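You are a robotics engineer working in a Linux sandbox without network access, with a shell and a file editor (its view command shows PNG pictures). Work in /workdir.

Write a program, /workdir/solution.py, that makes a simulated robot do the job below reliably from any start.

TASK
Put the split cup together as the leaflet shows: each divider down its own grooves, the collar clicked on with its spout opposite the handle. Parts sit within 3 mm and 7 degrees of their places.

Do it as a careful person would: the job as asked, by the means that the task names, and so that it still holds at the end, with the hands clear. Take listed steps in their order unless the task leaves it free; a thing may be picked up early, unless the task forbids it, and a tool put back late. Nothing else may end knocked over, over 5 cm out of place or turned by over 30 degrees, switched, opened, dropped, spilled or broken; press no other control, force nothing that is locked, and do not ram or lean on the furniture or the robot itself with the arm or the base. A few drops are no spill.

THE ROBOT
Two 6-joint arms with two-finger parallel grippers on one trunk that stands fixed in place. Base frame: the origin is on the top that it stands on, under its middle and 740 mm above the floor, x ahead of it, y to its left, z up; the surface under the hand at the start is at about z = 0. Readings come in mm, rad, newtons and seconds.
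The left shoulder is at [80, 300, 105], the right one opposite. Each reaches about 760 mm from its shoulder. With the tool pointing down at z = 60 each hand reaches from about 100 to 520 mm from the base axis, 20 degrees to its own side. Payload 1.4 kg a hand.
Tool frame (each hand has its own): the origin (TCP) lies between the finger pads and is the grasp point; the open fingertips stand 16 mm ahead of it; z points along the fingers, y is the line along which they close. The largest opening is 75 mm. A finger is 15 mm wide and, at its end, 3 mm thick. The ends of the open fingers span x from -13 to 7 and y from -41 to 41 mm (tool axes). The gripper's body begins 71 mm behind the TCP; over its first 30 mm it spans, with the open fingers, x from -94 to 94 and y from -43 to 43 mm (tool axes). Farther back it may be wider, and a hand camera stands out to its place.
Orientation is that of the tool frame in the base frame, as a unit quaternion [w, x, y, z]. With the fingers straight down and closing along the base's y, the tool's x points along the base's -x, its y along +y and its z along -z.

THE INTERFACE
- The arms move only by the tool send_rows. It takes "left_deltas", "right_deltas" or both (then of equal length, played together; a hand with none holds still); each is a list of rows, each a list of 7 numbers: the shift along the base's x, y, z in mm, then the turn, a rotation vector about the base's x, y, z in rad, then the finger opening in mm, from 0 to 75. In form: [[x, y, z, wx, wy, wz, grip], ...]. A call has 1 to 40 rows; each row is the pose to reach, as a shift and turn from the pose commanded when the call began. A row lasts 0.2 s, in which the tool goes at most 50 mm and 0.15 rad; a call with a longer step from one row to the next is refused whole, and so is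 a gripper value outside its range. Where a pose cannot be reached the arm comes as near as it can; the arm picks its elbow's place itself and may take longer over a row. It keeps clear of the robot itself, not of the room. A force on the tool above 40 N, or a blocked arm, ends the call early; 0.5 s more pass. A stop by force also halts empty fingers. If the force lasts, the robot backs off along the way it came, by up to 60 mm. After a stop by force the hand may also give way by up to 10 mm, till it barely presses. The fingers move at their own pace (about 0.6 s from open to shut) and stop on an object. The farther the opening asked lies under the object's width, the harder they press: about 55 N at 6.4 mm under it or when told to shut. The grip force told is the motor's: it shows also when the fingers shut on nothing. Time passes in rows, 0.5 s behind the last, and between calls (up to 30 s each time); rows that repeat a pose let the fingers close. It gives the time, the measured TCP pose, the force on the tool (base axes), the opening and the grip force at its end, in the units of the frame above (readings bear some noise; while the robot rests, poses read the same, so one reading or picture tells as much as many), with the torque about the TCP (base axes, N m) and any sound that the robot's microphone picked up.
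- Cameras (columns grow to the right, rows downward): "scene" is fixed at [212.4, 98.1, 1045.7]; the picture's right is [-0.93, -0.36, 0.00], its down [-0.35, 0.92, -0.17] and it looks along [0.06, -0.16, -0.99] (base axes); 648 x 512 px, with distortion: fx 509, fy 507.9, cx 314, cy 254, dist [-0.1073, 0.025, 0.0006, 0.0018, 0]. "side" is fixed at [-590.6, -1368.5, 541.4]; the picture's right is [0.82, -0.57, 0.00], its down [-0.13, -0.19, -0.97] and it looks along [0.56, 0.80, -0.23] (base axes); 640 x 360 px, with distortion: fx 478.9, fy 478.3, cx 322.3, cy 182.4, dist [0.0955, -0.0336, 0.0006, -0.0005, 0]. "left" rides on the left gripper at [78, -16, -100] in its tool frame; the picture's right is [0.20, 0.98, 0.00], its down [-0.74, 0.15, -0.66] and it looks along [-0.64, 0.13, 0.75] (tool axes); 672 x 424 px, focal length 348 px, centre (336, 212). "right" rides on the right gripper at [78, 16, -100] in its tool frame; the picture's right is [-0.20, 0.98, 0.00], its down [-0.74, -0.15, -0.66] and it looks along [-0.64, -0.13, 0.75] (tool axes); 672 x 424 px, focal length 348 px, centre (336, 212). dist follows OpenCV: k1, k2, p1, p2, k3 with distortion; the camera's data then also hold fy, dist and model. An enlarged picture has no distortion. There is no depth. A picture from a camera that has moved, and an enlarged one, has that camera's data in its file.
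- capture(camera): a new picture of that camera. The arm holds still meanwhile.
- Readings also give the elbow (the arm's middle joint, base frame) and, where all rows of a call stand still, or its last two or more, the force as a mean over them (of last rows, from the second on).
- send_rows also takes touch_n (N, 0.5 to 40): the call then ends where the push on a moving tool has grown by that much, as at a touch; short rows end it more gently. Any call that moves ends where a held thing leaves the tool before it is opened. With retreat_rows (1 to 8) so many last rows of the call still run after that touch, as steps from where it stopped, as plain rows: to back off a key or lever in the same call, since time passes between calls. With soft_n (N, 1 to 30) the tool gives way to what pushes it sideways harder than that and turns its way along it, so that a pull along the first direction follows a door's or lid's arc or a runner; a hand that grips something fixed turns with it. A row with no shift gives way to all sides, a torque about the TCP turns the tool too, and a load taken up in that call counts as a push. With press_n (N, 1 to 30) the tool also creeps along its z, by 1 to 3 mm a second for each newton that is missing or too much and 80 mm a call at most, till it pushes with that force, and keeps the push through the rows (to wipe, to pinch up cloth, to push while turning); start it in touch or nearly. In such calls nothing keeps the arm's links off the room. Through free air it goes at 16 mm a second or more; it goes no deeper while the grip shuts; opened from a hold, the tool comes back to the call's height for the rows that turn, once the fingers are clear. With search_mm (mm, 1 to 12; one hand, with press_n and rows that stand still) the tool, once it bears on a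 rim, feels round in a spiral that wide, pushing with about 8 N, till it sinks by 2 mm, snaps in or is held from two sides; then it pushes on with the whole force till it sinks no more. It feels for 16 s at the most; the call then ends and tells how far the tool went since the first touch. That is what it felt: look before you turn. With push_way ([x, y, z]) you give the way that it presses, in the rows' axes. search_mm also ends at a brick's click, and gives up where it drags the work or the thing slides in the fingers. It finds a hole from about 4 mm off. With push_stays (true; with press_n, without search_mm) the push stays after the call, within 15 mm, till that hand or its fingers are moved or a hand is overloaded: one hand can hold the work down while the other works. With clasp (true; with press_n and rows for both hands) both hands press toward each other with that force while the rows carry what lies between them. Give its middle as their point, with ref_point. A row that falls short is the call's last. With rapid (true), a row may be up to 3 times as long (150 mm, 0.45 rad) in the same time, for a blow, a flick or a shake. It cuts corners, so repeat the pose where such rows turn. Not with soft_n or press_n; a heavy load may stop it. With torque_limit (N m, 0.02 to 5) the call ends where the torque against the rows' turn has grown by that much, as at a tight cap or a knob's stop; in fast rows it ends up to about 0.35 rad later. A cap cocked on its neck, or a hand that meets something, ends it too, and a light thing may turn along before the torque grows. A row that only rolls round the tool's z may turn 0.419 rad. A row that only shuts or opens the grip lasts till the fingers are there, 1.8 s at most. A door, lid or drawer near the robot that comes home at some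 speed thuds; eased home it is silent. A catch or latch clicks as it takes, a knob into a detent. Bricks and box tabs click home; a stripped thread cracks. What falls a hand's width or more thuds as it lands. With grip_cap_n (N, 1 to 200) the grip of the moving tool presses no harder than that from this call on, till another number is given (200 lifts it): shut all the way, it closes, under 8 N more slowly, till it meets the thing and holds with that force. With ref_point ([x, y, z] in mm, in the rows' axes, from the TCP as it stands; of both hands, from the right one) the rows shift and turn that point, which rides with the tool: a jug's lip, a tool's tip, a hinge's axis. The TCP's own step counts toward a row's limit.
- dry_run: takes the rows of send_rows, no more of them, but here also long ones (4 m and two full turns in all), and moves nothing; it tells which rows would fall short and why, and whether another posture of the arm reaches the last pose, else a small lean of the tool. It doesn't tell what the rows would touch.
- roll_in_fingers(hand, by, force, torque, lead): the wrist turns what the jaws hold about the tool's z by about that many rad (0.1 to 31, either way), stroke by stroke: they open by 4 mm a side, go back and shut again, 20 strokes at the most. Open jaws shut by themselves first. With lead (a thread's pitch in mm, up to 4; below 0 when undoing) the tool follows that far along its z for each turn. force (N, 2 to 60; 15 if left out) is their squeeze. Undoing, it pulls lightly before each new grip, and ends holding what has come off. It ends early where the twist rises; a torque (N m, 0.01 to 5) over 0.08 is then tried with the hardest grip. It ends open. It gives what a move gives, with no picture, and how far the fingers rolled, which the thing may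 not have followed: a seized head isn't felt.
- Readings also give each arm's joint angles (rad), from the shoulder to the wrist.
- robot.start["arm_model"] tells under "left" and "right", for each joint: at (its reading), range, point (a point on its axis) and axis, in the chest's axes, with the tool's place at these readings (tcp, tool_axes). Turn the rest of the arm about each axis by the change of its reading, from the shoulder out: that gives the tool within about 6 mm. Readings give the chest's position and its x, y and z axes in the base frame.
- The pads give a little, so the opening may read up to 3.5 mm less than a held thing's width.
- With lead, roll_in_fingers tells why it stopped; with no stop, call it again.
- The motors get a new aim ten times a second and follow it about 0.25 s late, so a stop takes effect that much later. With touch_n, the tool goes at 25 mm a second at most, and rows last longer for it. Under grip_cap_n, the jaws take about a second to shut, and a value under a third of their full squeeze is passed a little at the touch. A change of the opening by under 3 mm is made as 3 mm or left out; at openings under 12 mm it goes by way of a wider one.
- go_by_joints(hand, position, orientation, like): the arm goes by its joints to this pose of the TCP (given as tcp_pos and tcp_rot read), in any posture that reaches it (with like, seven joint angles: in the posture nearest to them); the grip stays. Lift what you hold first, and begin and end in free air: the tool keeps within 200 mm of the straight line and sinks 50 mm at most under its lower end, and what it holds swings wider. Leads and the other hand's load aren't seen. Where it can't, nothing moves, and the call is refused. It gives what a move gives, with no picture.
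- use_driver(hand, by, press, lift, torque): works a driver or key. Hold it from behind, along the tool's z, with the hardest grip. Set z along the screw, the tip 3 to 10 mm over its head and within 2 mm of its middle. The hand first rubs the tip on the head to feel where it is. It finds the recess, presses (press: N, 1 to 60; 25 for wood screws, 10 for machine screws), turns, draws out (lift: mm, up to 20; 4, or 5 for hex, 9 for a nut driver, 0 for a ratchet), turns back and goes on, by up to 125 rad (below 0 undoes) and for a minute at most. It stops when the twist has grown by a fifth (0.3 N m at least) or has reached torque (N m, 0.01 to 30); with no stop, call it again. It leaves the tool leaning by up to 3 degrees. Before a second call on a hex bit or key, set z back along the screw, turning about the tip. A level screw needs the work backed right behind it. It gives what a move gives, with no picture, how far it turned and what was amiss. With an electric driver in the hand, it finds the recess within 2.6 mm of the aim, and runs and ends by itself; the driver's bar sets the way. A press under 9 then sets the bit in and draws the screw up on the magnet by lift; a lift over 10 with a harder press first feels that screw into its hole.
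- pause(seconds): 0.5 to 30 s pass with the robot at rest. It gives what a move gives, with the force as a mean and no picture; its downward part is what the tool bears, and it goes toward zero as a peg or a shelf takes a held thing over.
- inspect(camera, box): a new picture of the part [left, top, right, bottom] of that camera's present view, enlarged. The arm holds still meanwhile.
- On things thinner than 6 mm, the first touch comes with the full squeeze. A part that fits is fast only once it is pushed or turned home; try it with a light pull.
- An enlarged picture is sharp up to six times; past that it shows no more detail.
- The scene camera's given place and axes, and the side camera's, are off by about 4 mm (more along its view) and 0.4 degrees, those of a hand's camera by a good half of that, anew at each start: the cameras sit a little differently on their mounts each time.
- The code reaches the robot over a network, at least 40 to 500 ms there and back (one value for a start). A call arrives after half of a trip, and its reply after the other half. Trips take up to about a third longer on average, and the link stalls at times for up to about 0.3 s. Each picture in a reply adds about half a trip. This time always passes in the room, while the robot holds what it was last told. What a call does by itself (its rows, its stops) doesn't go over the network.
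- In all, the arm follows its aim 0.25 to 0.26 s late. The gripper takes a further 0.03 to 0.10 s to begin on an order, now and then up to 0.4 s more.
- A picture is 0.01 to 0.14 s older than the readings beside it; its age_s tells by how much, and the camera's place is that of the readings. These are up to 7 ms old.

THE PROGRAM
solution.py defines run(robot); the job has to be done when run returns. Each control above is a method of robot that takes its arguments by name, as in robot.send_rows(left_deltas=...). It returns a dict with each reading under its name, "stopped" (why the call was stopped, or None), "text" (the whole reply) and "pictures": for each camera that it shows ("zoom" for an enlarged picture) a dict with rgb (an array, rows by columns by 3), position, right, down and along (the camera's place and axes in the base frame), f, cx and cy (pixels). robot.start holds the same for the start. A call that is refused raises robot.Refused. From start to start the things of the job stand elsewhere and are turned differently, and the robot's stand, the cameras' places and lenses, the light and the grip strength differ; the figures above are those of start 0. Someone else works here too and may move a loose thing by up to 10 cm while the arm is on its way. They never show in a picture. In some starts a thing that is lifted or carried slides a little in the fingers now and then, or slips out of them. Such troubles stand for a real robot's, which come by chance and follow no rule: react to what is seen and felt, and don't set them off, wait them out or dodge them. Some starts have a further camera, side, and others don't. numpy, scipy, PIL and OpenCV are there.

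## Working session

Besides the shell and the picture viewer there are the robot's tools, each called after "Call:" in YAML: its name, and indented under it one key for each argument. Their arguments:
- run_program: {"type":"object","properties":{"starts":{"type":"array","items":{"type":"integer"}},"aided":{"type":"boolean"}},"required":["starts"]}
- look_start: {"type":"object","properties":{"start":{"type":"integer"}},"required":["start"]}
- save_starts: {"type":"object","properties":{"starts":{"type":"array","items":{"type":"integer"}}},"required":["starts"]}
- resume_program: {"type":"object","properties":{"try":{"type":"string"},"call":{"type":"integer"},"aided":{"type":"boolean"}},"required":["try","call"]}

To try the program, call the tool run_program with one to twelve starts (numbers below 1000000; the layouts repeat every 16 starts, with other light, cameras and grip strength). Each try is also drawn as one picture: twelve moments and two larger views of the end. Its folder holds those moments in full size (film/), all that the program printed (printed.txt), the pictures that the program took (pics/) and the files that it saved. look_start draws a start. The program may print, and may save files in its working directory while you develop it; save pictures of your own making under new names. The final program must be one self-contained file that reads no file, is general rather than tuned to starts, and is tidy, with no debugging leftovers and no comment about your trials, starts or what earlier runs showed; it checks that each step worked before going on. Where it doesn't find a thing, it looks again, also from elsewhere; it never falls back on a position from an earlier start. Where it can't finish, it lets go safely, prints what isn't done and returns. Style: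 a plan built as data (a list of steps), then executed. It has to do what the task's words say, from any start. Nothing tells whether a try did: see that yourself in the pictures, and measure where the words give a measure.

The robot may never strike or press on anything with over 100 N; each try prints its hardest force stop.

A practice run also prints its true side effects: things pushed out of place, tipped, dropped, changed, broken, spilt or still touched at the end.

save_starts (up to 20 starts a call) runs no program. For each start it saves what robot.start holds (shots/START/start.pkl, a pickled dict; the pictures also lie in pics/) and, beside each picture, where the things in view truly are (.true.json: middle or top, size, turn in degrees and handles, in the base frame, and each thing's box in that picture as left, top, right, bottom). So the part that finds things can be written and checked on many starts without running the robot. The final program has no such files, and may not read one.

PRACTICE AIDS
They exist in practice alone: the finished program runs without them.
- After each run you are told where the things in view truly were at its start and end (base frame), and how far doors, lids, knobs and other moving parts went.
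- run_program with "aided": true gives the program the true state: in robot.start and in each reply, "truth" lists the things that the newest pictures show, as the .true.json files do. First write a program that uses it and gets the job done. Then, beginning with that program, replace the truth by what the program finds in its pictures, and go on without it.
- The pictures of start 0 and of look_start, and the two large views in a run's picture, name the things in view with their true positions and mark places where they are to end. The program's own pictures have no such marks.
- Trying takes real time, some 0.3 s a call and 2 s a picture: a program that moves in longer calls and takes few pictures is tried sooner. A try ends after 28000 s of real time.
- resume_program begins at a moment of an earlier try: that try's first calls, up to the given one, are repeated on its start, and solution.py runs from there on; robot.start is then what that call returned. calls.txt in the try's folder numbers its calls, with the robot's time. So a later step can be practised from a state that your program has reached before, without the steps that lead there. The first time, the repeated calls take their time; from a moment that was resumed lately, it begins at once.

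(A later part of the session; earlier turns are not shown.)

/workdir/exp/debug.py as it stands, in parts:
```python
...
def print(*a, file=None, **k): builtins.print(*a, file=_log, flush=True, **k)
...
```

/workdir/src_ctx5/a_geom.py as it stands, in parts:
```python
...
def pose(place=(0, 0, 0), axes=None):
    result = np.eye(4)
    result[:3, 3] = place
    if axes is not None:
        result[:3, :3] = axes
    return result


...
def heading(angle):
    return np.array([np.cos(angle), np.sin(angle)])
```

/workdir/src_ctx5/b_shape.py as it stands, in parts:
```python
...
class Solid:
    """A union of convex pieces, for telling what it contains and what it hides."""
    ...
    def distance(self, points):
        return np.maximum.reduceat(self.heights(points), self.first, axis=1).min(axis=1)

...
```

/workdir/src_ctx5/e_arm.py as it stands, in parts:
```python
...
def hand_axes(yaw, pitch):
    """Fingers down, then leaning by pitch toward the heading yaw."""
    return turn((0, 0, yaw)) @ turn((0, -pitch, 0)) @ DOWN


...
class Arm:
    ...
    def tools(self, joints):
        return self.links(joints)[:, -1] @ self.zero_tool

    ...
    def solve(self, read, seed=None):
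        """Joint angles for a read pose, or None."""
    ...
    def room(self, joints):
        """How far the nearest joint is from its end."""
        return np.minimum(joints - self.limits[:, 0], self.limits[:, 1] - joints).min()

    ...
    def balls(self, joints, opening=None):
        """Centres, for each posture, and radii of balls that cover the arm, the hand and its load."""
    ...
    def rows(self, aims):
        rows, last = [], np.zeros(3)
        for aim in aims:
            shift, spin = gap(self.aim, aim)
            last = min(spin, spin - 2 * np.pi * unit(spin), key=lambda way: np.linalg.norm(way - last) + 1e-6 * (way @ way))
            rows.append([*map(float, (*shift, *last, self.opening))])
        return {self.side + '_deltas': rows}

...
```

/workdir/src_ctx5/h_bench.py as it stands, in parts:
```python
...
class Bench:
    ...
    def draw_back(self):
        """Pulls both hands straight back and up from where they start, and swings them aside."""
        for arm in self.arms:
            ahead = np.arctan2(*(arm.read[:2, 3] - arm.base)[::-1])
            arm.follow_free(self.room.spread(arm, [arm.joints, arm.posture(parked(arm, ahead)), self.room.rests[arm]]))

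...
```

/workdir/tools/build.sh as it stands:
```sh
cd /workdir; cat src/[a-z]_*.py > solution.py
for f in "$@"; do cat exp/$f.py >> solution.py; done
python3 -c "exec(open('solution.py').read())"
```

Call:
run_program:
  starts: [59,60,61,62,63,64,65,66,67,71]
  aided: true

```text
start 59: the program ran to its end; ended at 430 s after 279 calls; force stops 0; side effects: none; picture: runs/024_start59/film.png
truly, at the start (base frame, mm): purple divider middle [225.0, 56.0, 62.0], turned -45.0 degrees; teal divider middle [196.0, 26.0, 62.0], turned -45.0 degrees; teal divider middle [255.0, 85.0, 62.0], turned -45.0 degrees; pink divider middle [136.0, -34.0, 62.0], turned -45.0 degrees; pink divider middle [166.0, -4.0, 62.0], turned -45.0 degrees; black handle middle [225.0, -162.0, 32.0], turned 108.0 degrees; flow comb middle [515.0, -404.0, 24.0], turned 45.0 degrees; spout collar middle [552.0, -282.0, 14.0], turned -71.0 degrees; split cup middle [347.0, -152.0, 48.0], turned -45.0 degrees; cup leaflet middle [501.0, 60.0, 133.0], turned -46.0 degrees
truly, at the end (base frame, mm): purple divider middle [354.0, -158.0, 59.0], turned -47.0 degrees; teal divider middle [367.0, -146.0, 59.0], turned -47.0 degrees; teal divider middle [342.0, -169.0, 59.0], turned -47.0 degrees; pink divider middle [379.0, -135.0, 59.0], turned -47.0 degrees; pink divider middle [330.0, -181.0, 59.0], turned -46.0 degrees; black handle middle [297.0, -97.0, 51.0], turned -47.0 degrees; flow comb middle [396.0, -202.0, 115.0], turned 134.0 degrees; spout collar middle [362.0, -165.0, 99.0], turned -46.0 degrees; split cup middle [349.0, -151.0, 48.0], turned -47.0 degrees

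start 60: the program ran to its end; ended at 576 s after 306 calls; force stops 0; side effects: none; picture: runs/024_start60/film.png
truly, at the start (base frame, mm): purple divider middle [399.0, 180.0, 62.0], turned -90.0 degrees; teal divider middle [357.0, 180.0, 62.0], turned -90.0 degrees; teal divider middle [441.0, 180.0, 62.0], turned -90.0 degrees; pink divider middle [273.0, 180.0, 62.0], turned -90.0 degrees; pink divider middle [315.0, 180.0, 62.0], turned -90.0 degrees; black handle middle [346.0, -219.0, 32.0], turned -172.0 degrees; flow comb middle [278.0, -350.0, 24.0], turned 0.0 degrees; spout collar middle [435.0, -386.0, 14.0], turned 27.0 degrees; split cup middle [338.0, -52.0, 48.0], turned -90.0 degrees; cup leaflet middle [584.0, 20.0, 133.0], turned -92.0 degrees
truly, at the end (base frame, mm): purple divider middle [339.0, -57.0, 59.0], turned -91.0 degrees; teal divider middle [357.0, -58.0, 59.0], turned -91.0 degrees; teal divider middle [322.0, -58.0, 59.0], turned -91.0 degrees; pink divider middle [373.0, -58.0, 59.0], turned -91.0 degrees; pink divider middle [306.0, -56.0, 59.0], turned -91.0 degrees; black handle middle [340.0, 25.0, 51.0], turned -91.0 degrees; flow comb middle [337.0, -120.0, 115.0], turned -91.0 degrees; spout collar middle [339.0, -69.0, 99.0], turned -91.0 degrees

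start 61: the program ran to its end; ended at 404 s after 278 calls; force stops 0; side effects: none; picture: runs/024_start61/film.png
truly, at the start (base frame, mm): purple divider middle [399.0, 180.0, 62.0], turned -90.0 degrees; teal divider middle [357.0, 180.0, 62.0], turned -90.0 degrees; teal divider middle [441.0, 180.0, 62.0], turned -90.0 degrees; pink divider middle [273.0, 180.0, 62.0], turned -90.0 degrees; pink divider middle [315.0, 180.0, 62.0], turned -90.0 degrees; black handle middle [472.0, -161.0, 32.0], turned -83.0 degrees; flow comb middle [278.0, -350.0, 24.0], turned 0.0 degrees; spout collar middle [443.0, -345.0, 14.0], turned 156.0 degrees; split cup middle [338.0, -52.0, 48.0], turned -90.0 degrees; cup leaflet middle [633.0, 25.0, 133.0], turned -95.0 degrees
truly, at the end (base frame, mm): purple divider middle [341.0, -58.0, 59.0], turned -90.0 degrees; teal divider middle [358.0, -59.0, 59.0], turned -90.0 degrees; teal divider middle [325.0, -57.0, 59.0], turned -90.0 degrees; pink divider middle [375.0, -57.0, 59.0], turned -90.0 degrees; pink divider middle [308.0, -56.0, 59.0], turned -90.0 degrees; black handle middle [341.0, 24.0, 51.0], turned -90.0 degrees; flow comb middle [341.0, -120.0, 115.0], turned 89.0 degrees; spout collar middle [341.0, -69.0, 99.0], turned -91.0 degrees

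start 62: the program ran to its end; ended at 349 s after 193 calls; force stops 0; side effects: none; picture: runs/024_start62/film.png
truly, at the start (base frame, mm): purple divider middle [399.0, 180.0, 62.0], turned -90.0 degrees; teal divider middle [357.0, 180.0, 62.0], turned -90.0 degrees; teal divider middle [441.0, 180.0, 62.0], turned -90.0 degrees; pink divider middle [273.0, 180.0, 62.0], turned -90.0 degrees; pink divider middle [315.0, 180.0, 62.0], turned -90.0 degrees; black handle middle [172.0, -258.0, 32.0], turned -164.0 degrees; flow comb middle [278.0, -350.0, 24.0], turned 0.0 degrees; spout collar middle [453.0, -356.0, 14.0], turned 51.0 degrees; split cup middle [338.0, -52.0, 48.0], turned -90.0 degrees; cup leaflet middle [602.0, -2.0, 133.0], turned -84.0 degrees
truly, at the end (base frame, mm): purple divider middle [341.0, -59.0, 59.0], turned -91.0 degrees; teal divider middle [358.0, -59.0, 59.0], turned -91.0 degrees; teal divider middle [324.0, -59.0, 59.0], turned -91.0 degrees; pink divider middle [375.0, -59.0, 59.0], turned -91.0 degrees; pink divider middle [307.0, -58.0, 59.0], turned -91.0 degrees; black handle middle [172.0, -258.0, 32.0], turned -164.0 degrees; flow comb middle [278.0, -350.0, 24.0], turned 0.0 degrees; spout collar middle [453.0, -356.0, 14.0], turned 51.0 degrees

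start 63: the program ran to its end; ended at 453 s after 288 calls; force stops 0; side effects: none; picture: runs/024_start63/film.png
truly, at the start (base frame, mm): purple divider middle [399.0, 180.0, 62.0], turned -90.0 degrees; teal divider middle [357.0, 180.0, 62.0], turned -90.0 degrees; teal divider middle [441.0, 180.0, 62.0], turned -90.0 degrees; pink divider middle [273.0, 180.0, 62.0], turned -90.0 degrees; pink divider middle [315.0, 180.0, 62.0], turned -90.0 degrees; black handle middle [204.0, -375.0, 32.0], turned 137.0 degrees; flow comb middle [278.0, -350.0, 24.0], turned 0.0 degrees; spout collar middle [358.0, -224.0, 14.0], turned 159.0 degrees; split cup middle [338.0, -52.0, 48.0], turned -90.0 degrees; cup leaflet middle [627.0, -32.0, 133.0], turned -94.0 degrees
truly, at the end (base frame, mm): purple divider middle [339.0, -58.0, 59.0], turned -90.0 degrees; teal divider middle [356.0, -58.0, 59.0], turned -90.0 degrees; teal divider middle [323.0, -58.0, 59.0], turned -90.0 degrees; pink divider middle [374.0, -58.0, 59.0], turned -90.0 degrees; pink divider middle [306.0, -57.0, 59.0], turned -90.0 degrees; black handle middle [340.0, 24.0, 51.0], turned -90.0 degrees; flow comb middle [340.0, -120.0, 115.0], turned 90.0 degrees; spout collar middle [339.0, -69.0, 99.0], turned -90.0 degrees

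start 64: the program ran to its end; ended at 464 s after 337 calls; force stops 0; side effects: none; picture: runs/024_start64/film.png
truly, at the start (base frame, mm): purple divider middle [399.0, 180.0, 62.0], turned -90.0 degrees; teal divider middle [357.0, 180.0, 62.0], turned -90.0 degrees; teal divider middle [441.0, 180.0, 62.0], turned -90.0 degrees; pink divider middle [273.0, 180.0, 62.0], turned -90.0 degrees; pink divider middle [315.0, 180.0, 62.0], turned -90.0 degrees; black handle middle [428.0, -196.0, 32.0], turned -55.0 degrees; flow comb middle [278.0, -350.0, 24.0], turned 0.0 degrees; spout collar middle [524.0, -347.0, 14.0], turned -130.0 degrees; split cup middle [338.0, -52.0, 48.0], turned -90.0 degrees; cup leaflet middle [652.0, 13.0, 133.0], turned -90.0 degrees
truly, at the end (base frame, mm): purple divider middle [339.0, -60.0, 59.0], turned -91.0 degrees; teal divider middle [356.0, -60.0, 59.0], turned -91.0 degrees; teal divider middle [322.0, -60.0, 59.0], turned -91.0 degrees; pink divider middle [372.0, -60.0, 59.0], turned -91.0 degrees; pink divider middle [305.0, -59.0, 59.0], turned -91.0 degrees; black handle middle [340.0, 22.0, 51.0], turned -91.0 degrees; flow comb middle [337.0, -122.0, 115.0], turned 89.0 degrees; spout collar middle [338.0, -71.0, 99.0], turned -91.0 degrees

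start 65: the program ran to its end; ended at 522 s after 333 calls; force stops 0; side effects: none; picture: runs/024_start65/film.png
truly, at the start (base frame, mm): purple divider middle [225.0, 56.0, 62.0], turned -45.0 degrees; teal divider middle [196.0, 26.0, 62.0], turned -45.0 degrees; teal divider middle [255.0, 85.0, 62.0], turned -45.0 degrees; pink divider middle [136.0, -34.0, 62.0], turned -45.0 degrees; pink divider middle [166.0, -4.0, 62.0], turned -45.0 degrees; black handle middle [266.0, -409.0, 32.0], turned -154.0 degrees; flow comb middle [515.0, -404.0, 24.0], turned 45.0 degrees; spout collar middle [662.0, -343.0, 14.0], turned 96.0 degrees; cup leaflet middle [536.0, 67.0, 133.0], turned -46.0 degrees; split cup middle [347.0, -152.0, 48.0], turned -45.0 degrees
truly, at the end (base frame, mm): purple divider middle [353.0, -154.0, 59.0], turned -47.0 degrees; teal divider middle [366.0, -143.0, 59.0], turned -47.0 degrees; teal divider middle [341.0, -166.0, 59.0], turned -47.0 degrees; pink divider middle [379.0, -132.0, 59.0], turned -47.0 degrees; pink divider middle [329.0, -178.0, 59.0], turned -47.0 degrees; black handle middle [297.0, -94.0, 51.0], turned -47.0 degrees; flow comb middle [396.0, -199.0, 115.0], turned 134.0 degrees; spout collar middle [361.0, -162.0, 99.0], turned -46.0 degrees; split cup middle [348.0, -149.0, 48.0], turned -47.0 degrees

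start 66: the program ran to its end; ended at 570 s after 349 calls; force stops 0; side effects: none; picture: runs/024_start66/film.png
truly, at the start (base frame, mm): purple divider middle [399.0, 180.0, 62.0], turned -90.0 degrees; teal divider middle [357.0, 180.0, 62.0], turned -90.0 degrees; teal divider middle [441.0, 180.0, 62.0], turned -90.0 degrees; pink divider middle [273.0, 180.0, 62.0], turned -90.0 degrees; pink divider middle [315.0, 180.0, 62.0], turned -90.0 degrees; black handle middle [453.0, -101.0, 32.0], turned 11.0 degrees; flow comb middle [278.0, -350.0, 24.0], turned 0.0 degrees; spout collar middle [401.0, -370.0, 14.0], turned 54.0 degrees; split cup middle [338.0, -52.0, 48.0], turned -90.0 degrees; cup leaflet middle [610.0, -64.0, 133.0], turned -90.0 degrees
truly, at the end (base frame, mm): purple divider middle [340.0, -59.0, 59.0], turned -90.0 degrees; teal divider middle [357.0, -59.0, 59.0], turned -90.0 degrees; teal divider middle [323.0, -59.0, 59.0], turned -90.0 degrees; pink divider middle [374.0, -58.0, 59.0], turned -90.0 degrees; pink divider middle [306.0, -59.0, 59.0], turned -90.0 degrees; black handle middle [340.0, 23.0, 51.0], turned -90.0 degrees; flow comb middle [339.0, -121.0, 115.0], turned 90.0 degrees; spout collar middle [340.0, -70.0, 99.0], turned -90.0 degrees

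start 67: the program ran to its end; ended at 489 s after 289 calls; force stops 0; side effects: none; picture: runs/024_start67/film.png
truly, at the start (base frame, mm): purple divider middle [399.0, 180.0, 62.0], turned -90.0 degrees; teal divider middle [357.0, 180.0, 62.0], turned -90.0 degrees; teal divider middle [441.0, 180.0, 62.0], turned -90.0 degrees; pink divider middle [273.0, 180.0, 62.0], turned -90.0 degrees; pink divider middle [315.0, 180.0, 62.0], turned -90.0 degrees; black handle middle [469.0, -151.0, 32.0], turned 88.0 degrees; flow comb middle [278.0, -350.0, 24.0], turned 0.0 degrees; spout collar middle [405.0, -330.0, 14.0], turned 118.0 degrees; split cup middle [338.0, -52.0, 48.0], turned -90.0 degrees; cup leaflet middle [645.0, -54.0, 133.0], turned -88.0 degrees
truly, at the end (base frame, mm): purple divider middle [339.0, -60.0, 59.0], turned -90.0 degrees; teal divider middle [322.0, -59.0, 59.0], turned -90.0 degrees; teal divider middle [357.0, -59.0, 59.0], turned -90.0 degrees; pink divider middle [305.0, -60.0, 59.0], turned -90.0 degrees; pink divider middle [374.0, -59.0, 59.0], turned -90.0 degrees; black handle middle [339.0, 23.0, 51.0], turned -90.0 degrees; flow comb middle [339.0, -121.0, 115.0], turned -90.0 degrees; spout collar middle [339.0, -70.0, 99.0], turned -90.0 degrees

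start 71: the program ran to its end; ended at 503 s after 311 calls; force stops 0; side effects: none; picture: runs/024_start71/film.png
truly, at the start (base frame, mm): purple divider middle [399.0, 180.0, 62.0], turned -90.0 degrees; teal divider middle [357.0, 180.0, 62.0], turned -90.0 degrees; teal divider middle [441.0, 180.0, 62.0], turned -90.0 degrees; pink divider middle [273.0, 180.0, 62.0], turned -90.0 degrees; pink divider middle [315.0, 180.0, 62.0], turned -90.0 degrees; black handle middle [303.0, -215.0, 32.0], turned -45.0 degrees; flow comb middle [278.0, -350.0, 24.0], turned 0.0 degrees; spout collar middle [506.0, -368.0, 14.0], turned -71.0 degrees; split cup middle [338.0, -52.0, 48.0], turned -90.0 degrees; cup leaflet middle [611.0, 30.0, 133.0], turned -83.0 degrees
truly, at the end (base frame, mm): purple divider middle [342.0, -61.0, 59.0], turned -89.0 degrees; teal divider middle [359.0, -60.0, 59.0], turned -89.0 degrees; teal divider middle [325.0, -61.0, 59.0], turned -89.0 degrees; pink divider middle [376.0, -61.0, 59.0], turned -89.0 degrees; pink divider middle [309.0, -61.0, 59.0], turned -89.0 degrees; black handle middle [341.0, 22.0, 51.0], turned -89.0 degrees; flow comb middle [343.0, -122.0, 115.0], turned -88.0 degrees; spout collar middle [342.0, -71.0, 99.0], turned -89.0 degrees
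```

```bash
cd /workdir; cat tools/summ.py; grep -n "Trying\|Stopped\|stays\|Traceback\|!!" runs/024_*/log.txt | cut -c1-220; sed -n '/STEP 5/,$p' runs/024_start62/log.txt | cut -c1-200
```

```text
import os,sys,re,numpy as np
def nums(s): return np.array([float(x) for x in re.findall(r'-?\d+\.?\d*(?:e-?\d+)?',s)])
for d in sys.argv[1:]:
    print('=====',d)
    g=0;worst=0;minshare=1;inpress=False;dry=0
    for l in open(d+'/log.txt' if os.path.exists(d+'/log.txt') else d+'/printed.txt'):
        l=l.rstrip()
        if 'STEP' in l or l.startswith('END'):
            if g>6 or worst>3 or minshare<0.6: print(f'     gauges {g} worstERR {worst:.1f} minshare {minshare:.2f}'+(f' dry {dry}' if dry else ''))
            g=0;worst=0;minshare=1;dry=0
            if l.startswith('END'): print(l)
        elif l.startswith('  held'):
            g+=1;minshare=min(minshare,float(re.search(r'share (\S+)',l)[1]))
            m=re.search(r'ERR \[(.*?)\]',l)
            if m: worst=max(worst,np.abs(nums(m[1])).max())
        elif 'dry:' in l: dry+=1
        elif 'CHOOSE' in l:
            if 'final True' not in l or 'divider' in l and 'left lee 11' not in l: print(l[:130])
        elif 'SEATED' in l:
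            v=nums(l.split('ERR')[0])[-4:]
            if 'True' not in l or np.abs(v[:3]).max()>1.5 or v[-1]<.5: print(l[:120])
        elif l.startswith('  press') and 'False' in l: print('  press failed')
        elif any(k in l for k in('Trying','Stopped','stays','!!','Trouble','Error','Not done','no clear','False last')) and 'raise' not in l and 'heard: snap' not in l: print(l[:130])
        elif 'sees' in l:
            s=float(re.search(r'share (\S+)',l)[1]);v=nums(l.split('off' if 'off' in l else 'moved')[1])
            if s<0.6 or np.linalg.norm(v[:3])>14 or 'moved' in l and np.linalg.norm(v[:3])>3: print(l[:120])
runs/024_start59/log.txt:159:   #240 !! heard: snap
runs/024_start60/log.txt:141:Trying again: the collar is not where it was.
runs/024_start60/log.txt:170:   #267 !! heard: snap
runs/024_start61/log.txt:97:Trying again: the handle is not where it was.
runs/024_start61/log.txt:128:Trying again: the collar is not where it was.
runs/024_start61/log.txt:163:   #241 !! heard: snap
runs/024_start62/log.txt:105:   #151 !! 
runs/024_start62/log.txt:106:Trying again: the right arm stopped short: out of reach.
runs/024_start62/log.txt:118:   #166 !! 
runs/024_start62/log.txt:119:Trying again: the right arm stopped short: out of reach.
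runs/024_start62/log.txt:131:   #179 !! 
runs/024_start62/log.txt:132:Trying again: the right arm stopped short: out of reach.
runs/024_start62/log.txt:141:Trying again: neither arm can take the handle to its place.
runs/024_start62/log.txt:150:Trying again: neither arm can take the handle to its place.
runs/024_start62/log.txt:159:Stopped: neither arm can take the handle to its place. Not done: handle, collar, comb.
runs/024_start63/log.txt:164:   #249 !! heard: snap
runs/024_start64/log.txt:199:   #295 !! heard: snap
runs/024_start65/log.txt:142:Trying again: the right arm cannot reach there.
runs/024_start65/log.txt:157:Trying again: the collar is not where it was.
runs/024_start65/log.txt:195:   #294 !! heard: snap
runs/024_start66/log.txt:164:Trying again: the collar is not where it was.
runs/024_start66/log.txt:201:   #307 !! heard: snap
runs/024_start67/log.txt:101:Trying again: the right arm cannot reach there.
runs/024_start67/log.txt:161:   #249 !! heard: snap
runs/024_start71/log.txt:17:Trying again: the cup is not where it was.
runs/024_start71/log.txt:171:   #267 !! heard: snap
#146 ===== STEP 5 fit_part handle
#146 t=607 CHOOSE handle: right lee 11 w 18 pitch 0 bearing 180 final False to [252.7  70.2   0. ] y-50.0 t[0. 0.]
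  #148 travel right -> [ 187.6 -246.3  102.9] off [-0.6  0.2  2.1] 
  #149 right sees handle share 0.67 hand off [3.1 2.1 2.1] [ 0.7 -0.9  0.7]
   #151 !! 
Trying again: the right arm stopped short: out of reach.
  #153 travel left -> [183.7 431.  209.3] off [-0.   0.5 -0.8] 
  #155 travel right -> [ 105.4 -470.6  210.5] off [2.3 2.6 3.7] 
#156 find leaflet True last share 0.91 [598.2   2.4   0. ] y-84.4 t[-0.  0.]
#157 find collar True last share 0.81 [ 440.1 -358.2   -0. ] y50.7 t[ 0. -0.]
#158 find handle True last share 0.76 [ 167.7 -251.4   -0. ] y-164.6 t[-0. -0.]
#159 find cup True last share 0.84 [336.  -53.8  -0. ] y-91.0 t[0. 0.]
#159 ===== STEP 5 fit_part handle
#159 t=641 CHOOSE handle: right lee 8 w 18 pitch 0 bearing 180 final False to [252.7  70.2   0. ] y-50.0 t[0. 0.]
  #161 travel right -> [ 185.7 -246.9  142.7] off [1.3 0.8 2.4] 
  #162 right sees handle share 0.69 hand off [-1.2 -0.8  0.2] [ 0.2 -0.6 -0.3]
  #164 right sees handle share 0.66 hand off [ 1.9  0.3 -0.2] [-0.5  1.2 -0.1]
   #166 !! 
Trying again: the right arm stopped short: out of reach.
  #166 travel left -> [183.7 431.  209.3] off [-0.   0.5 -0.8] 
  #168 travel right -> [ 109.8 -470.   211.3] off [-1.5  1.8  2.8] 
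#169 find leaflet True last share 0.91 [598.2   2.4   0. ] y-84.4 t[-0.  0.]
#170 find collar True last share 0.81 [ 440.1 -358.2   -0. ] y50.7 t[ 0. -0.]
#171 find handle True last share 0.76 [ 167.8 -251.4   -0. ] y-164.6 t[-0.  0.]
#172 find cup True last share 0.84 [336.  -53.8  -0. ] y-91.0 t[0. 0.]
#172 ===== STEP 5 fit_part handle
#172 t=669 CHOOSE handle: right lee 5 w 18 pitch 0 bearing 180 final False to [252.7  70.2   0. ] y-50.0 t[0. 0.]
  #174 travel right -> [ 184.7 -247.1  142.9] off [2.4 1.1 2.2] 
  #175 right sees handle share 0.69 hand off [-1.5 -0.1  0.3] [ 0.5 -0.9  0.2]
  #177 right sees handle share 0.65 hand off [ 0.8  0.5 -0.2] [-0.2  0.6 -0. ]
   #179 !! 
Trying again: the right arm stopped short: out of reach.
  #179 travel left -> [183.7 431.  209.3] off [-0.   0.5 -0.8] 
  #181 travel right -> [ 105.  -469.6  210.4] off [2.9 2.1 3.7] 
#182 find leaflet True last share 0.91 [598.2   2.4   0. ] y-84.4 t[-0.  0.]
#183 find collar True last share 0.81 [ 440.1 -358.2   -0. ] y50.7 t[ 0. -0.]
#184 find handle True last share 0.76 [ 167.8 -251.4   -0. ] y-164.6 t[-0.  0.]
#185 find cup True last share 0.84 [336.  -53.8  -0. ] y-91.0 t[0. 0.]
#185 ===== STEP 5 fit_part handle
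#185 t=700 CHOOSE handle: neither arm can take the handle to its place
Trying again: neither arm can take the handle to its place.
  #185 travel left -> [183.7 431.  209.3] off [-0.   0.5 -0.8] 
  #185 travel right -> [ 105.  -469.6  210.4] off [2.9 2.1 3.7] 
#186 find leaflet True last share 0.91 [598.2   2.4   0. ] y-84.4 t[-0.  0.]
#187 find collar True last share 0.81 [ 440.1 -358.2   -0. ] y50.7 t[ 0. -0.]
#188 find handle True last share 0.76 [ 167.7 -251.4   -0. ] y-164.5 t[-0.  0.]
#189 find cup True last share 0.84 [336.  -53.8  -0. ] y-91.0 t[0. 0.]
#189 ===== STEP 5 fit_part handle
#189 t=712 CHOOSE handle: neither arm can take the handle to its place
Trying again: neither arm can take the handle to its place.
  #189 travel left -> [183.7 431.  209.3] off [-0.   0.5 -0.8] 
  #189 travel right -> [ 105.  -469.6  210.4] off [2.9 2.1 3.7] 
#190 find leaflet True last share 0.91 [598.2   2.4   0. ] y-84.4 t[-0.  0.]
#191 find collar True last share 0.81 [ 440.1 -358.2   -0. ] y50.7 t[ 0. -0.]
#192 find handle True last share 0.76 [ 167.7 -251.4   -0. ] y-164.6 t[-0. -0.]
#193 find cup True last share 0.84 [336.  -53.8  -0. ] y-91.0 t[0. 0.]
#193 ===== STEP 5 fit_part handle
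#193 t=723 CHOOSE handle: neither arm can take the handle to its place
Stopped: neither arm can take the handle to its place. Not done: handle, collar, comb.
  #193 travel left -> [183.7 431.  209.3] off [-0.   0.5 -0.8] 
  #193 travel right -> [ 105.  -469.6  210.4] off [2.9 2.1 3.7] 
END calls 193 t=723
```

```bash
cd /workdir && ls runs/024_start62 | head -20; sed -n '148,153p' runs/024_start62/calls.txt | cut -c1-500; for s in 60 61 65 66 67 71; do echo == $s; grep -n -B7 -A7 "Trying" runs/024_start$s/log.txt | grep -v "travel left\|find leaflet\|travel right -> \[ 1[01]" | cut -c1-170; done
```

```text
calls.txt
film
film.png
log.txt
o012.jpg
o014.jpg
o021.jpg
o024.jpg
o025.jpg
o027.jpg
o028.jpg
o030.jpg
o031.jpg
o035.jpg
o036.jpg
o039.jpg
o044.jpg
o047.jpg
o048.jpg
o050.jpg
148 280.7 s send_rows
149 281.1 s inspect
150 283.2 s send_rows
151 284.7 s send_rows
152 285.1 s dry_run
153 290.1 s send_rows
== 60
134-  #206 travel right -> [ 378.8 -357.2   59.6] off [-0.1  2.1 -1.1] 
136-  #214 travel right -> [  97.4 -482.   217.1] off [0.4 1.  1.3] 
137-#216 find collar True last share 0.80 [ 412.1 -297.3   -0. ] y-120.2 t[ 0. -0.]
138-#216 t=894 CHOOSE collar: right lee 11 w 46 pitch 12 bearing 180 final True to [333.6 -49.5  85.4] y-90.9 t[-0.  0.]
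139-  #218 travel right -> [ 376.4 -361.5   78.6] off [-1.9 -0.3 -1.9] 
140-  #219 right sees collar share 0.15 hand off [0. 0. 0.] [0. 0. 0.]
141:Trying again: the collar is not where it was.
143-  #221 travel right -> [  97.8 -480.5  217.8] off [-0.  -0.5  0.5] 
145-#224 find collar True last share 0.75 [ 365.5 -355.2   -0. ] y-121.9 t[ 0. -0.]
146-#225 find cup True last share 0.82 [333. -49.  -0.] y-90.5 t[ 0. -0.]
147-#225 ===== STEP 6 fit_part collar
148-#225 t=927 CHOOSE collar: right lee 11 w 46 pitch 12 bearing 180 final True to [333.  -49.   86.2] y-90.5 t[ 0. -0.]
== 61
90-    #129 at 1: aside 0.5 above 1.9 [ 0.5 -0.5]
91-  #132 right sees cup share 0.76 thing moved [0.8 0.  0.1] [-0.   0.   0.5]
92-  SEATED second pink divider True [-0.2  1.1  0.6] 0.85 ERR [-0.9 -0.8 -0.3] yaw 1.0 tilts 0,0
93-#133 ===== STEP 5 fit_part handle
94-#133 t=490 CHOOSE handle: left lee 11 w 18 pitch 45 bearing 0 final True to [337.5  28.7  18.6] y-89.5 t[0. 0.]
96-  #136 left sees handle share 0.48 hand off [0. 0. 0.] [0. 0. 0.]
97:Trying again: the handle is not where it was.
101-#142 find collar True last share 0.76 [ 448.1 -341.2   -0. ] y155.3 t[ 0. -0.]
102-#143 find handle True last share 0.83 [ 467.5 -154.6   -0. ] y-82.3 t[-0. -0.]
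103-#144 find cup True last share 0.85 [337.4 -53.3  -0. ] y-89.7 t[-0. -0.]
104-#144 ===== STEP 5 fit_part handle
--
121-    #172 at 48: aside 1.9 above 1.4 [ 1.3 -2. ]
122-    #173 at 0: aside 1.9 above 2.4 [ 1.5 -1.1]
123-  SEATED handle True [-0.2 -0.3  0.3] 0.73 ERR [ 0.9  0.2 -1. ] yaw 0.0 tilts 1,0
124-#177 ===== STEP 6 fit_part collar
125-#177 t=611 CHOOSE collar: right lee 11 w 46 pitch 12 bearing 180 final True to [338.2 -53.   86.1] y-90.7 t[-0.  0.]
126-  #179 travel right -> [ 379.4 -309.6   72.8] off [ 0.8 -0.4  4. ] 
127-  #180 right sees collar share 0.78 hand off [0. 0. 0.] [0. 0. 0.]
128:Trying again: the collar is not where it was.
132-#188 find collar True last share 0.76 [ 468.1 -285.6   -0. ] y155.9 t[ 0. -0.]
133-#189 find cup True last share 0.83 [338.  -52.5  -0. ] y-90.5 t[-0. -0.]
134-#189 ===== STEP 6 fit_part collar
135-#189 t=639 CHOOSE collar: right lee 11 w 46 pitch 12 bearing 180 final True to [338.  -52.5  86.2] y-90.5 t[-0. -0.]
== 65
135-    #200 at 0: aside 1.3 above 3.4 [ 0.5 -2.1]
136-    #201 at 0: aside 1.5 above -0.9 [1.3 0.4]
137-  SEATED handle True [ 0.1 -0.1  0.3] 0.65 ERR [-0.5 -0.2 -0.9] yaw 0.0 tilts 1,0
138-#205 ===== STEP 6 fit_part collar
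139-#205 t=735 CHOOSE collar: right lee 9 w 13 pitch 38 bearing -145 final False to [ 341.9 -402.7    0. ] y70.0 t[0. 0.]
140-  #207 travel right -> [ 611.9 -357.2   57.3] off [-0.5 -2.1 -0.2] 
141-  #208 right sees collar share 0.80 hand off [1.6 2.9 0.5] [0.8 0.6 0.8]
142:Trying again: the right arm cannot reach there.
146-#218 find cup True last share 0.87 [ 360.5 -152.7   -0. ] y-46.6 t[-0. -0.]
147-#218 ===== STEP 6 fit_part collar
148-#218 t=785 CHOOSE collar: right lee 8 w 13 pitch 38 bearing -145 final False to [ 355.4 -352.2    0. ] y170.0 t[0. 0.]
149-  #220 travel right -> [ 372.5 -399.6   45.9] off [ 1.3 -0.9  2.9] 
152-#228 find collar True last share 0.73 [ 358. -352.    0.] y166.7 t[ 0. -0.]
153-#228 t=819 CHOOSE collar: right lee 11 w 46 pitch 0 bearing 180 final True to [ 360.5 -152.7   86.2] y-46.6 t[-0. -0.]
154-  #230 travel right -> [ 296.2 -336.5  116.2] off [ 0.4 -1.   1.9] 
155-  #231 right sees collar share 0.77 hand off [-0.3 -1.8  0.3] [-0.6 -0.5 -0.6]
156-  #233 right sees collar share 0.09 hand off [0. 0. 0.] [0. 0. 0.]
157:Trying again: the collar is not where it was.
161-#238 find collar True last share 0.75 [ 295.4 -313.6    0. ] y167.0 t[ 0. -0.]
162-#239 find cup True last share 0.87 [ 360.5 -152.7   -0. ] y-46.6 t[-0. -0.]
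163-#239 ===== STEP 6 fit_part collar
164-#239 t=847 CHOOSE collar: right lee 10 w 46 pitch 0 bearing 180 final True to [ 360.5 -152.7   86.2] y-46.6 t[-0. -0.]
== 66
157-    #226 at 0: aside 0.2 above 2.9 [0.1 0.1]
158-    #227 at 0: aside 1.9 above 1.6 [ 1.5 -1. ]
159-  SEATED handle True [0.4 0.2 0.2] 0.77 ERR [ 0.1  0.2 -0.9] yaw -1.0 tilts 0,0
160-#231 ===== STEP 6 fit_part collar
161-#231 t=847 CHOOSE collar: right lee 11 w 46 pitch 0 bearing 0 final False to [ 188.4 -146.8    0. ] y-70.0 t[0. 0.]
162-  #233 travel right -> [ 423.9 -320.8   79.4] off [ 2.1 -2.1 -1.4] 
163-  #234 right sees collar share 0.52 hand off [0. 0. 0.] [0. 0. 0.]
164:Trying again: the collar is not where it was.
168-#241 find collar True last share 0.77 [ 376.  -300.9   -0. ] y51.2 t[ 0. -0.]
169-#242 find cup True last share 0.85 [333.1 -56.   -0. ] y-89.7 t[0. 0.]
170-#242 ===== STEP 6 fit_part collar
171-#242 t=892 CHOOSE collar: right lee 11 w 46 pitch 0 bearing 0 final False to [ 159.8 -126.8    0. ] y-60.0 t[0. 0.]
== 67
94-    #134 at 1: aside 1.1 above 2.5 [-0.3  1.4]
95-  SEATED second pink divider True [ 0.1 -0.4  0.1] 0.85 ERR [ 0.   0.5 -0.3] yaw 0.0 tilts 0,0
96-#138 ===== STEP 5 fit_part handle
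97-#138 t=531 CHOOSE handle: right lee 11 w 18 pitch 0 bearing 0 final False to [252.8  70.2   0. ] y-50.0 t[0. 0.]
98-  #140 travel right -> [ 468.2 -165.3  104.9] off [ 0.7 -0.8  0.2] 
99-  #141 right sees handle share 0.69 hand off [  3.8 -10.9  11.1] [3.1 1.8 1. ]
100-  #143 right sees handle share 0.74 hand off [ 0.5  1.7 -1. ] [ 0.3 -0.2  0.2]
101:Trying again: the right arm cannot reach there.
105-#154 find collar True last share 0.82 [ 409.7 -334.2   -0. ] y118.0 t[ 0. -0.]
106-#155 find cup True last share 0.86 [339.4 -54.1  -0. ] y-90.0 t[ 0. -0.]
107-#155 ===== STEP 5 fit_part handle
108-#155 t=587 CHOOSE handle: right lee 5 w 18 pitch 0 bearing 0 final False to [252.8  70.2   0. ] y-50.0 t[0. 0.]
== 71
10-#12 ===== STEP 0 fit_part purple divider
11-#12 t=42 CHOOSE purple divider: left lee 11 w 3 pitch 45 bearing 0 final True to [346.3 -58.5   5.2] y-89.7 t[-0. -0.]
13-  #15 left sees rack share 0.76 hand off [ 5.6  4.1 -4.7] [-1.1  8.3  3. ]
14-  #17 left sees rack share 0.74 hand off [-0.3  1.  -0.8] [-0.   0.1  0. ]
15-  #23 travel right -> [ 247.6 -149.5  222.2] off [ 0.7  0.9 -0.3] 
16-  #24 right sees cup share 0.48 hand off [0. 0. 0.] [0. 0. 0.]
17:Trying again: the cup is not where it was.
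21-#30 find collar True last share 0.81 [ 511.8 -354.3   -0. ] y-70.4 t[-0.  0.]
22-#31 find handle True last share 0.79 [ 312.4 -213.5   -0. ] y-44.8 t[-0. -0.]
23-#32 find cup True last share 0.83 [346.3 -58.6  -0. ] y-89.7 t[-0. -0.]
24-#32 ===== STEP 0 fit_part purple divider
```

```bash
cd /workdir && cat > exp/e11.py <<'EOF'

def run(robot):
    print(robot.start.keys())
    L = robot.start
    w, x, y, z = L['right_tcp_rot']
    T = pose(L['right_tcp_pos'], Rotation.from_quat([x, y, z, w]).as_matrix())
    print(T, L['right_joint angles'])
    for dz in (-5, -10, -15, -20, -25):
        r = robot.dry_run(right_deltas=[[0, 0, dz, 0, 0, 0, 50]])
        print(dz, r['text'][:400])
    for d in ((0, 0, -20), (10, 0, -20), (20, 0, -20), (30, 0, -20), (0, 10, -20), (0, 20, -20), (0, -20, -20)):
        r = robot.dry_run(right_deltas=[[*d, 0, 0, 0, 50]])
        print(d, r['text'][:400])
    print(r.keys())
EOF
sh tools/build.sh e11
```

```text
(no output)
```

Call:
resume_program:
  try: "024_start62"
  call: 150

```text
start 62: the program ran to its end; ended at 288 s after 12 calls; force stops 0; side effects: none; picture: runs/025_start62/film.png
truly, at the start (base frame, mm): purple divider middle [399.0, 180.0, 62.0], turned -90.0 degrees; teal divider middle [357.0, 180.0, 62.0], turned -90.0 degrees; teal divider middle [441.0, 180.0, 62.0], turned -90.0 degrees; pink divider middle [273.0, 180.0, 62.0], turned -90.0 degrees; pink divider middle [315.0, 180.0, 62.0], turned -90.0 degrees; black handle middle [172.0, -258.0, 32.0], turned -164.0 degrees; flow comb middle [278.0, -350.0, 24.0], turned 0.0 degrees; spout collar middle [453.0, -356.0, 14.0], turned 51.0 degrees; split cup middle [338.0, -52.0, 48.0], turned -90.0 degrees; cup leaflet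 middle [602.0, -2.0, 133.0], turned -84.0 degrees
truly, at the end (base frame, mm): purple divider middle [341.0, -59.0, 59.0], turned -91.0 degrees; teal divider middle [358.0, -59.0, 59.0], turned -91.0 degrees; teal divider middle [324.0, -59.0, 59.0], turned -91.0 degrees; pink divider middle [375.0, -59.0, 59.0], turned -91.0 degrees; pink divider middle [307.0, -58.0, 59.0], turned -91.0 degrees; black handle middle [172.0, -258.0, 32.0], turned -164.0 degrees; flow comb middle [278.0, -350.0, 24.0], turned 0.0 degrees; spout collar middle [453.0, -356.0, 14.0], turned 51.0 degrees; split cup middle [341.0, -52.0, 48.0], turned -91.0 degrees; cup leaflet middle [602.0, -2.0, 133.0], turned -84.0 degrees
dict_keys(['stopped', 'text', 'clock', 'left_tcp_pos', 'left_tcp_rot', 'left_force', 'left_wrist_torque', 'left_width', 'left_grasp_force', 'left_joint angles', 'left_elbow', 'right_tcp_pos', 'right_tcp_rot', 'right_force', 'right_wrist_torque', 'right_width', 'right_grasp_force', 'right_joint angles', 'right_elbow', "right joints allow a turn about the tool's z of", 'chest position', 'chest axes', 'pictures', 'arm_model'])
[[-9.57843685e-01 -2.87019634e-01  1.24581409e-02  1.95200000e+02]
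 [-2.87067673e-01  9.57907737e-01 -2.21780529e-03 -2.50100000e+02]
 [-1.12971959e-02 -5.70064032e-03 -9.99919935e-01  7.16000000e+01]
 [ 0.00000000e+00  0.00000000e+00  0.00000000e+00  1.00000000e+00]] [0.344, -0.319, 0.0, 2.302, 1.148, 1.576, 0.054]
-5 every row is in reach
-10 every row is in reach
-15 every row is in reach
-20 right hand would fall short: row 1 (row 1: the arm would meet the robot's body; short by 5.0 mm and 0.0 rad; no clear posture reaches the last pose from here; it does with the tool turned by [-0.244, -0.07, 0.0] rad about the base axes)
-25 right hand would fall short: row 1 (row 1: the arm would meet the robot's body; short by 10.0 mm and 0.0 rad; no clear posture reaches the last pose from here; it does with the tool turned by [-0.244, -0.07, 0.0] rad about the base axes)
(0, 0, -20) right hand would fall short: row 1 (row 1: the arm would meet the robot's body; short by 5.0 mm and 0.0 rad; no clear posture reaches the last pose from here; it does with the tool turned by [-0.244, -0.07, 0.0] rad about the base axes)
(10, 0, -20) every row is in reach
(20, 0, -20) every row is in reach
(30, 0, -20) every row is in reach
(0, 10, -20) every row is in reach
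(0, 20, -20) every row is in reach
(0, -20, -20) right hand would fall short: row 1 (row 1: the arm would meet the robot's body; short by 20.0 mm and 0.0 rad; no clear posture reaches the last pose from here; it does with the tool turned by [-0.227, 0.122, 0.0] rad about the base axes)
dict_keys(['stopped', 'text', 'right hand would fall short', 'pictures'])
```

```bash
cd /workdir && cat > exp/e12.py <<'EOF'

def run(robot):
    import pickle, re
    b = Bench(robot); b.draw_back()
    rng = np.random.default_rng(1); out = []
    body = Solid(b.room.fixed)
    for arm in b.arms:
        n = 0
        while n < 230:
            own = rng.random() < 0.6
            centre = arm.base if own else np.zeros(2)
            sgn = 1 if arm.side == 'left' else -1
            ang = rng.uniform(-1.4, 1.4) if own else rng.uniform(-0.6, 1.0) * sgn
            z = rng.uniform(15, 200)
            r0 = 235
            p0 = centre + r0 * heading(ang)
            ahead = np.arctan2(*(p0 - arm.base)[::-1])
            R = hand_axes(ahead + rng.uniform(-2, 2), rng.uniform(-0.5, 0.7))
            frames = [pose((*(centre + (r0 - 5 * k) * heading(ang)), z), R) for k in range(34)]
            qs = []
            for f in frames:
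                q = arm.solve(f, qs[-1] if qs else None)
                if q is None or arm.room(q) < 0.03: break
                qs.append(q)
            if len(qs) < 8: continue
            c, rad = arm.balls(np.array(qs))
            cl = (body.distance(c.reshape(-1, 3)).reshape(c.shape[:2]) - rad)[:, 2:].min(axis=1)
            if cl[0] < 45 or cl.min() > 20: continue
            lead = arm.tools(np.linspace(arm.joints, qs[0], 7)[1:-1])
            arm.opening = float(rng.choice([30, 50, 75]))
            r = robot.dry_run(**arm.rows([*lead, *frames[:len(qs)]]))
            out.append(dict(side=arm.side, qs=np.array(qs), text=r['text'], opening=arm.opening, own=own)); n += 1
    pickle.dump(out, open('body.pkl', 'wb'))
    for o in out[:4]: print(o['text'][:300])
EOF
sh tools/build.sh e12
```

```text
(no output)
```

Call:
run_program:
  starts: [0]
  aided: true

```text
start 0: the program ran to its end; ended at 88 s after 462 calls; force stops 0; side effects: none; picture: runs/026_start0/film.png
truly, at the start (base frame, mm): purple divider middle [399.0, 180.0, 62.0], turned -90.0 degrees; teal divider middle [357.0, 180.0, 62.0], turned -90.0 degrees; teal divider middle [441.0, 180.0, 62.0], turned -90.0 degrees; pink divider middle [273.0, 180.0, 62.0], turned -90.0 degrees; pink divider middle [315.0, 180.0, 62.0], turned -90.0 degrees; black handle middle [428.0, -196.0, 32.0], turned -55.0 degrees; flow comb middle [278.0, -350.0, 24.0], turned 0.0 degrees; spout collar middle [524.0, -347.0, 14.0], turned -130.0 degrees; split cup middle [338.0, -52.0, 48.0], turned -90.0 degrees; cup leaflet middle [652.0, 13.0, 133.0], turned -90.0 degrees
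truly, at the end (base frame, mm): purple divider middle [399.0, 180.0, 62.0], turned -90.0 degrees; teal divider middle [357.0, 180.0, 62.0], turned -90.0 degrees; teal divider middle [441.0, 180.0, 62.0], turned -90.0 degrees; pink divider middle [273.0, 180.0, 62.0], turned -90.0 degrees; pink divider middle [315.0, 180.0, 62.0], turned -90.0 degrees; black handle middle [428.0, -196.0, 32.0], turned -55.0 degrees; flow comb middle [278.0, -350.0, 24.0], turned 0.0 degrees; spout collar middle [524.0, -347.0, 14.0], turned -130.0 degrees
left hand would fall short: row 21, 22, 23, 24, 25, 26, 27, 28, 29, 30, 31, 32, 33, 34, 35, 36, 37, 38, 39 (row 21: the arm would meet the robot's body; short by 4.0 mm and 0.0 rad; no clear posture reaches the last pose from here)
left hand would fall short: row 27, 28, 29, 30, 31, 32, 33, 34, 35, 36, 37, 38, 39 (row 27: the arm would meet the robot's body; short by 7.0 mm and 0.0 rad; no clear posture reaches the last pose from here)
left hand would fall short: row 26, 27, 28, 29, 30, 31, 32, 33, 34, 35, 36, 37, 38, 39 (row 26: the arm would meet the robot's body; short by 4.0 mm and 0.0 rad; no clear posture reaches the last pose from here)
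left hand would fall short: row 30, 31, 32, 33, 34, 35, 36, 37, 38, 39 (row 30: the arm would meet the robot's body; short by 6.0 mm and 0.0 rad; no clear posture reaches the last pose from here)
```

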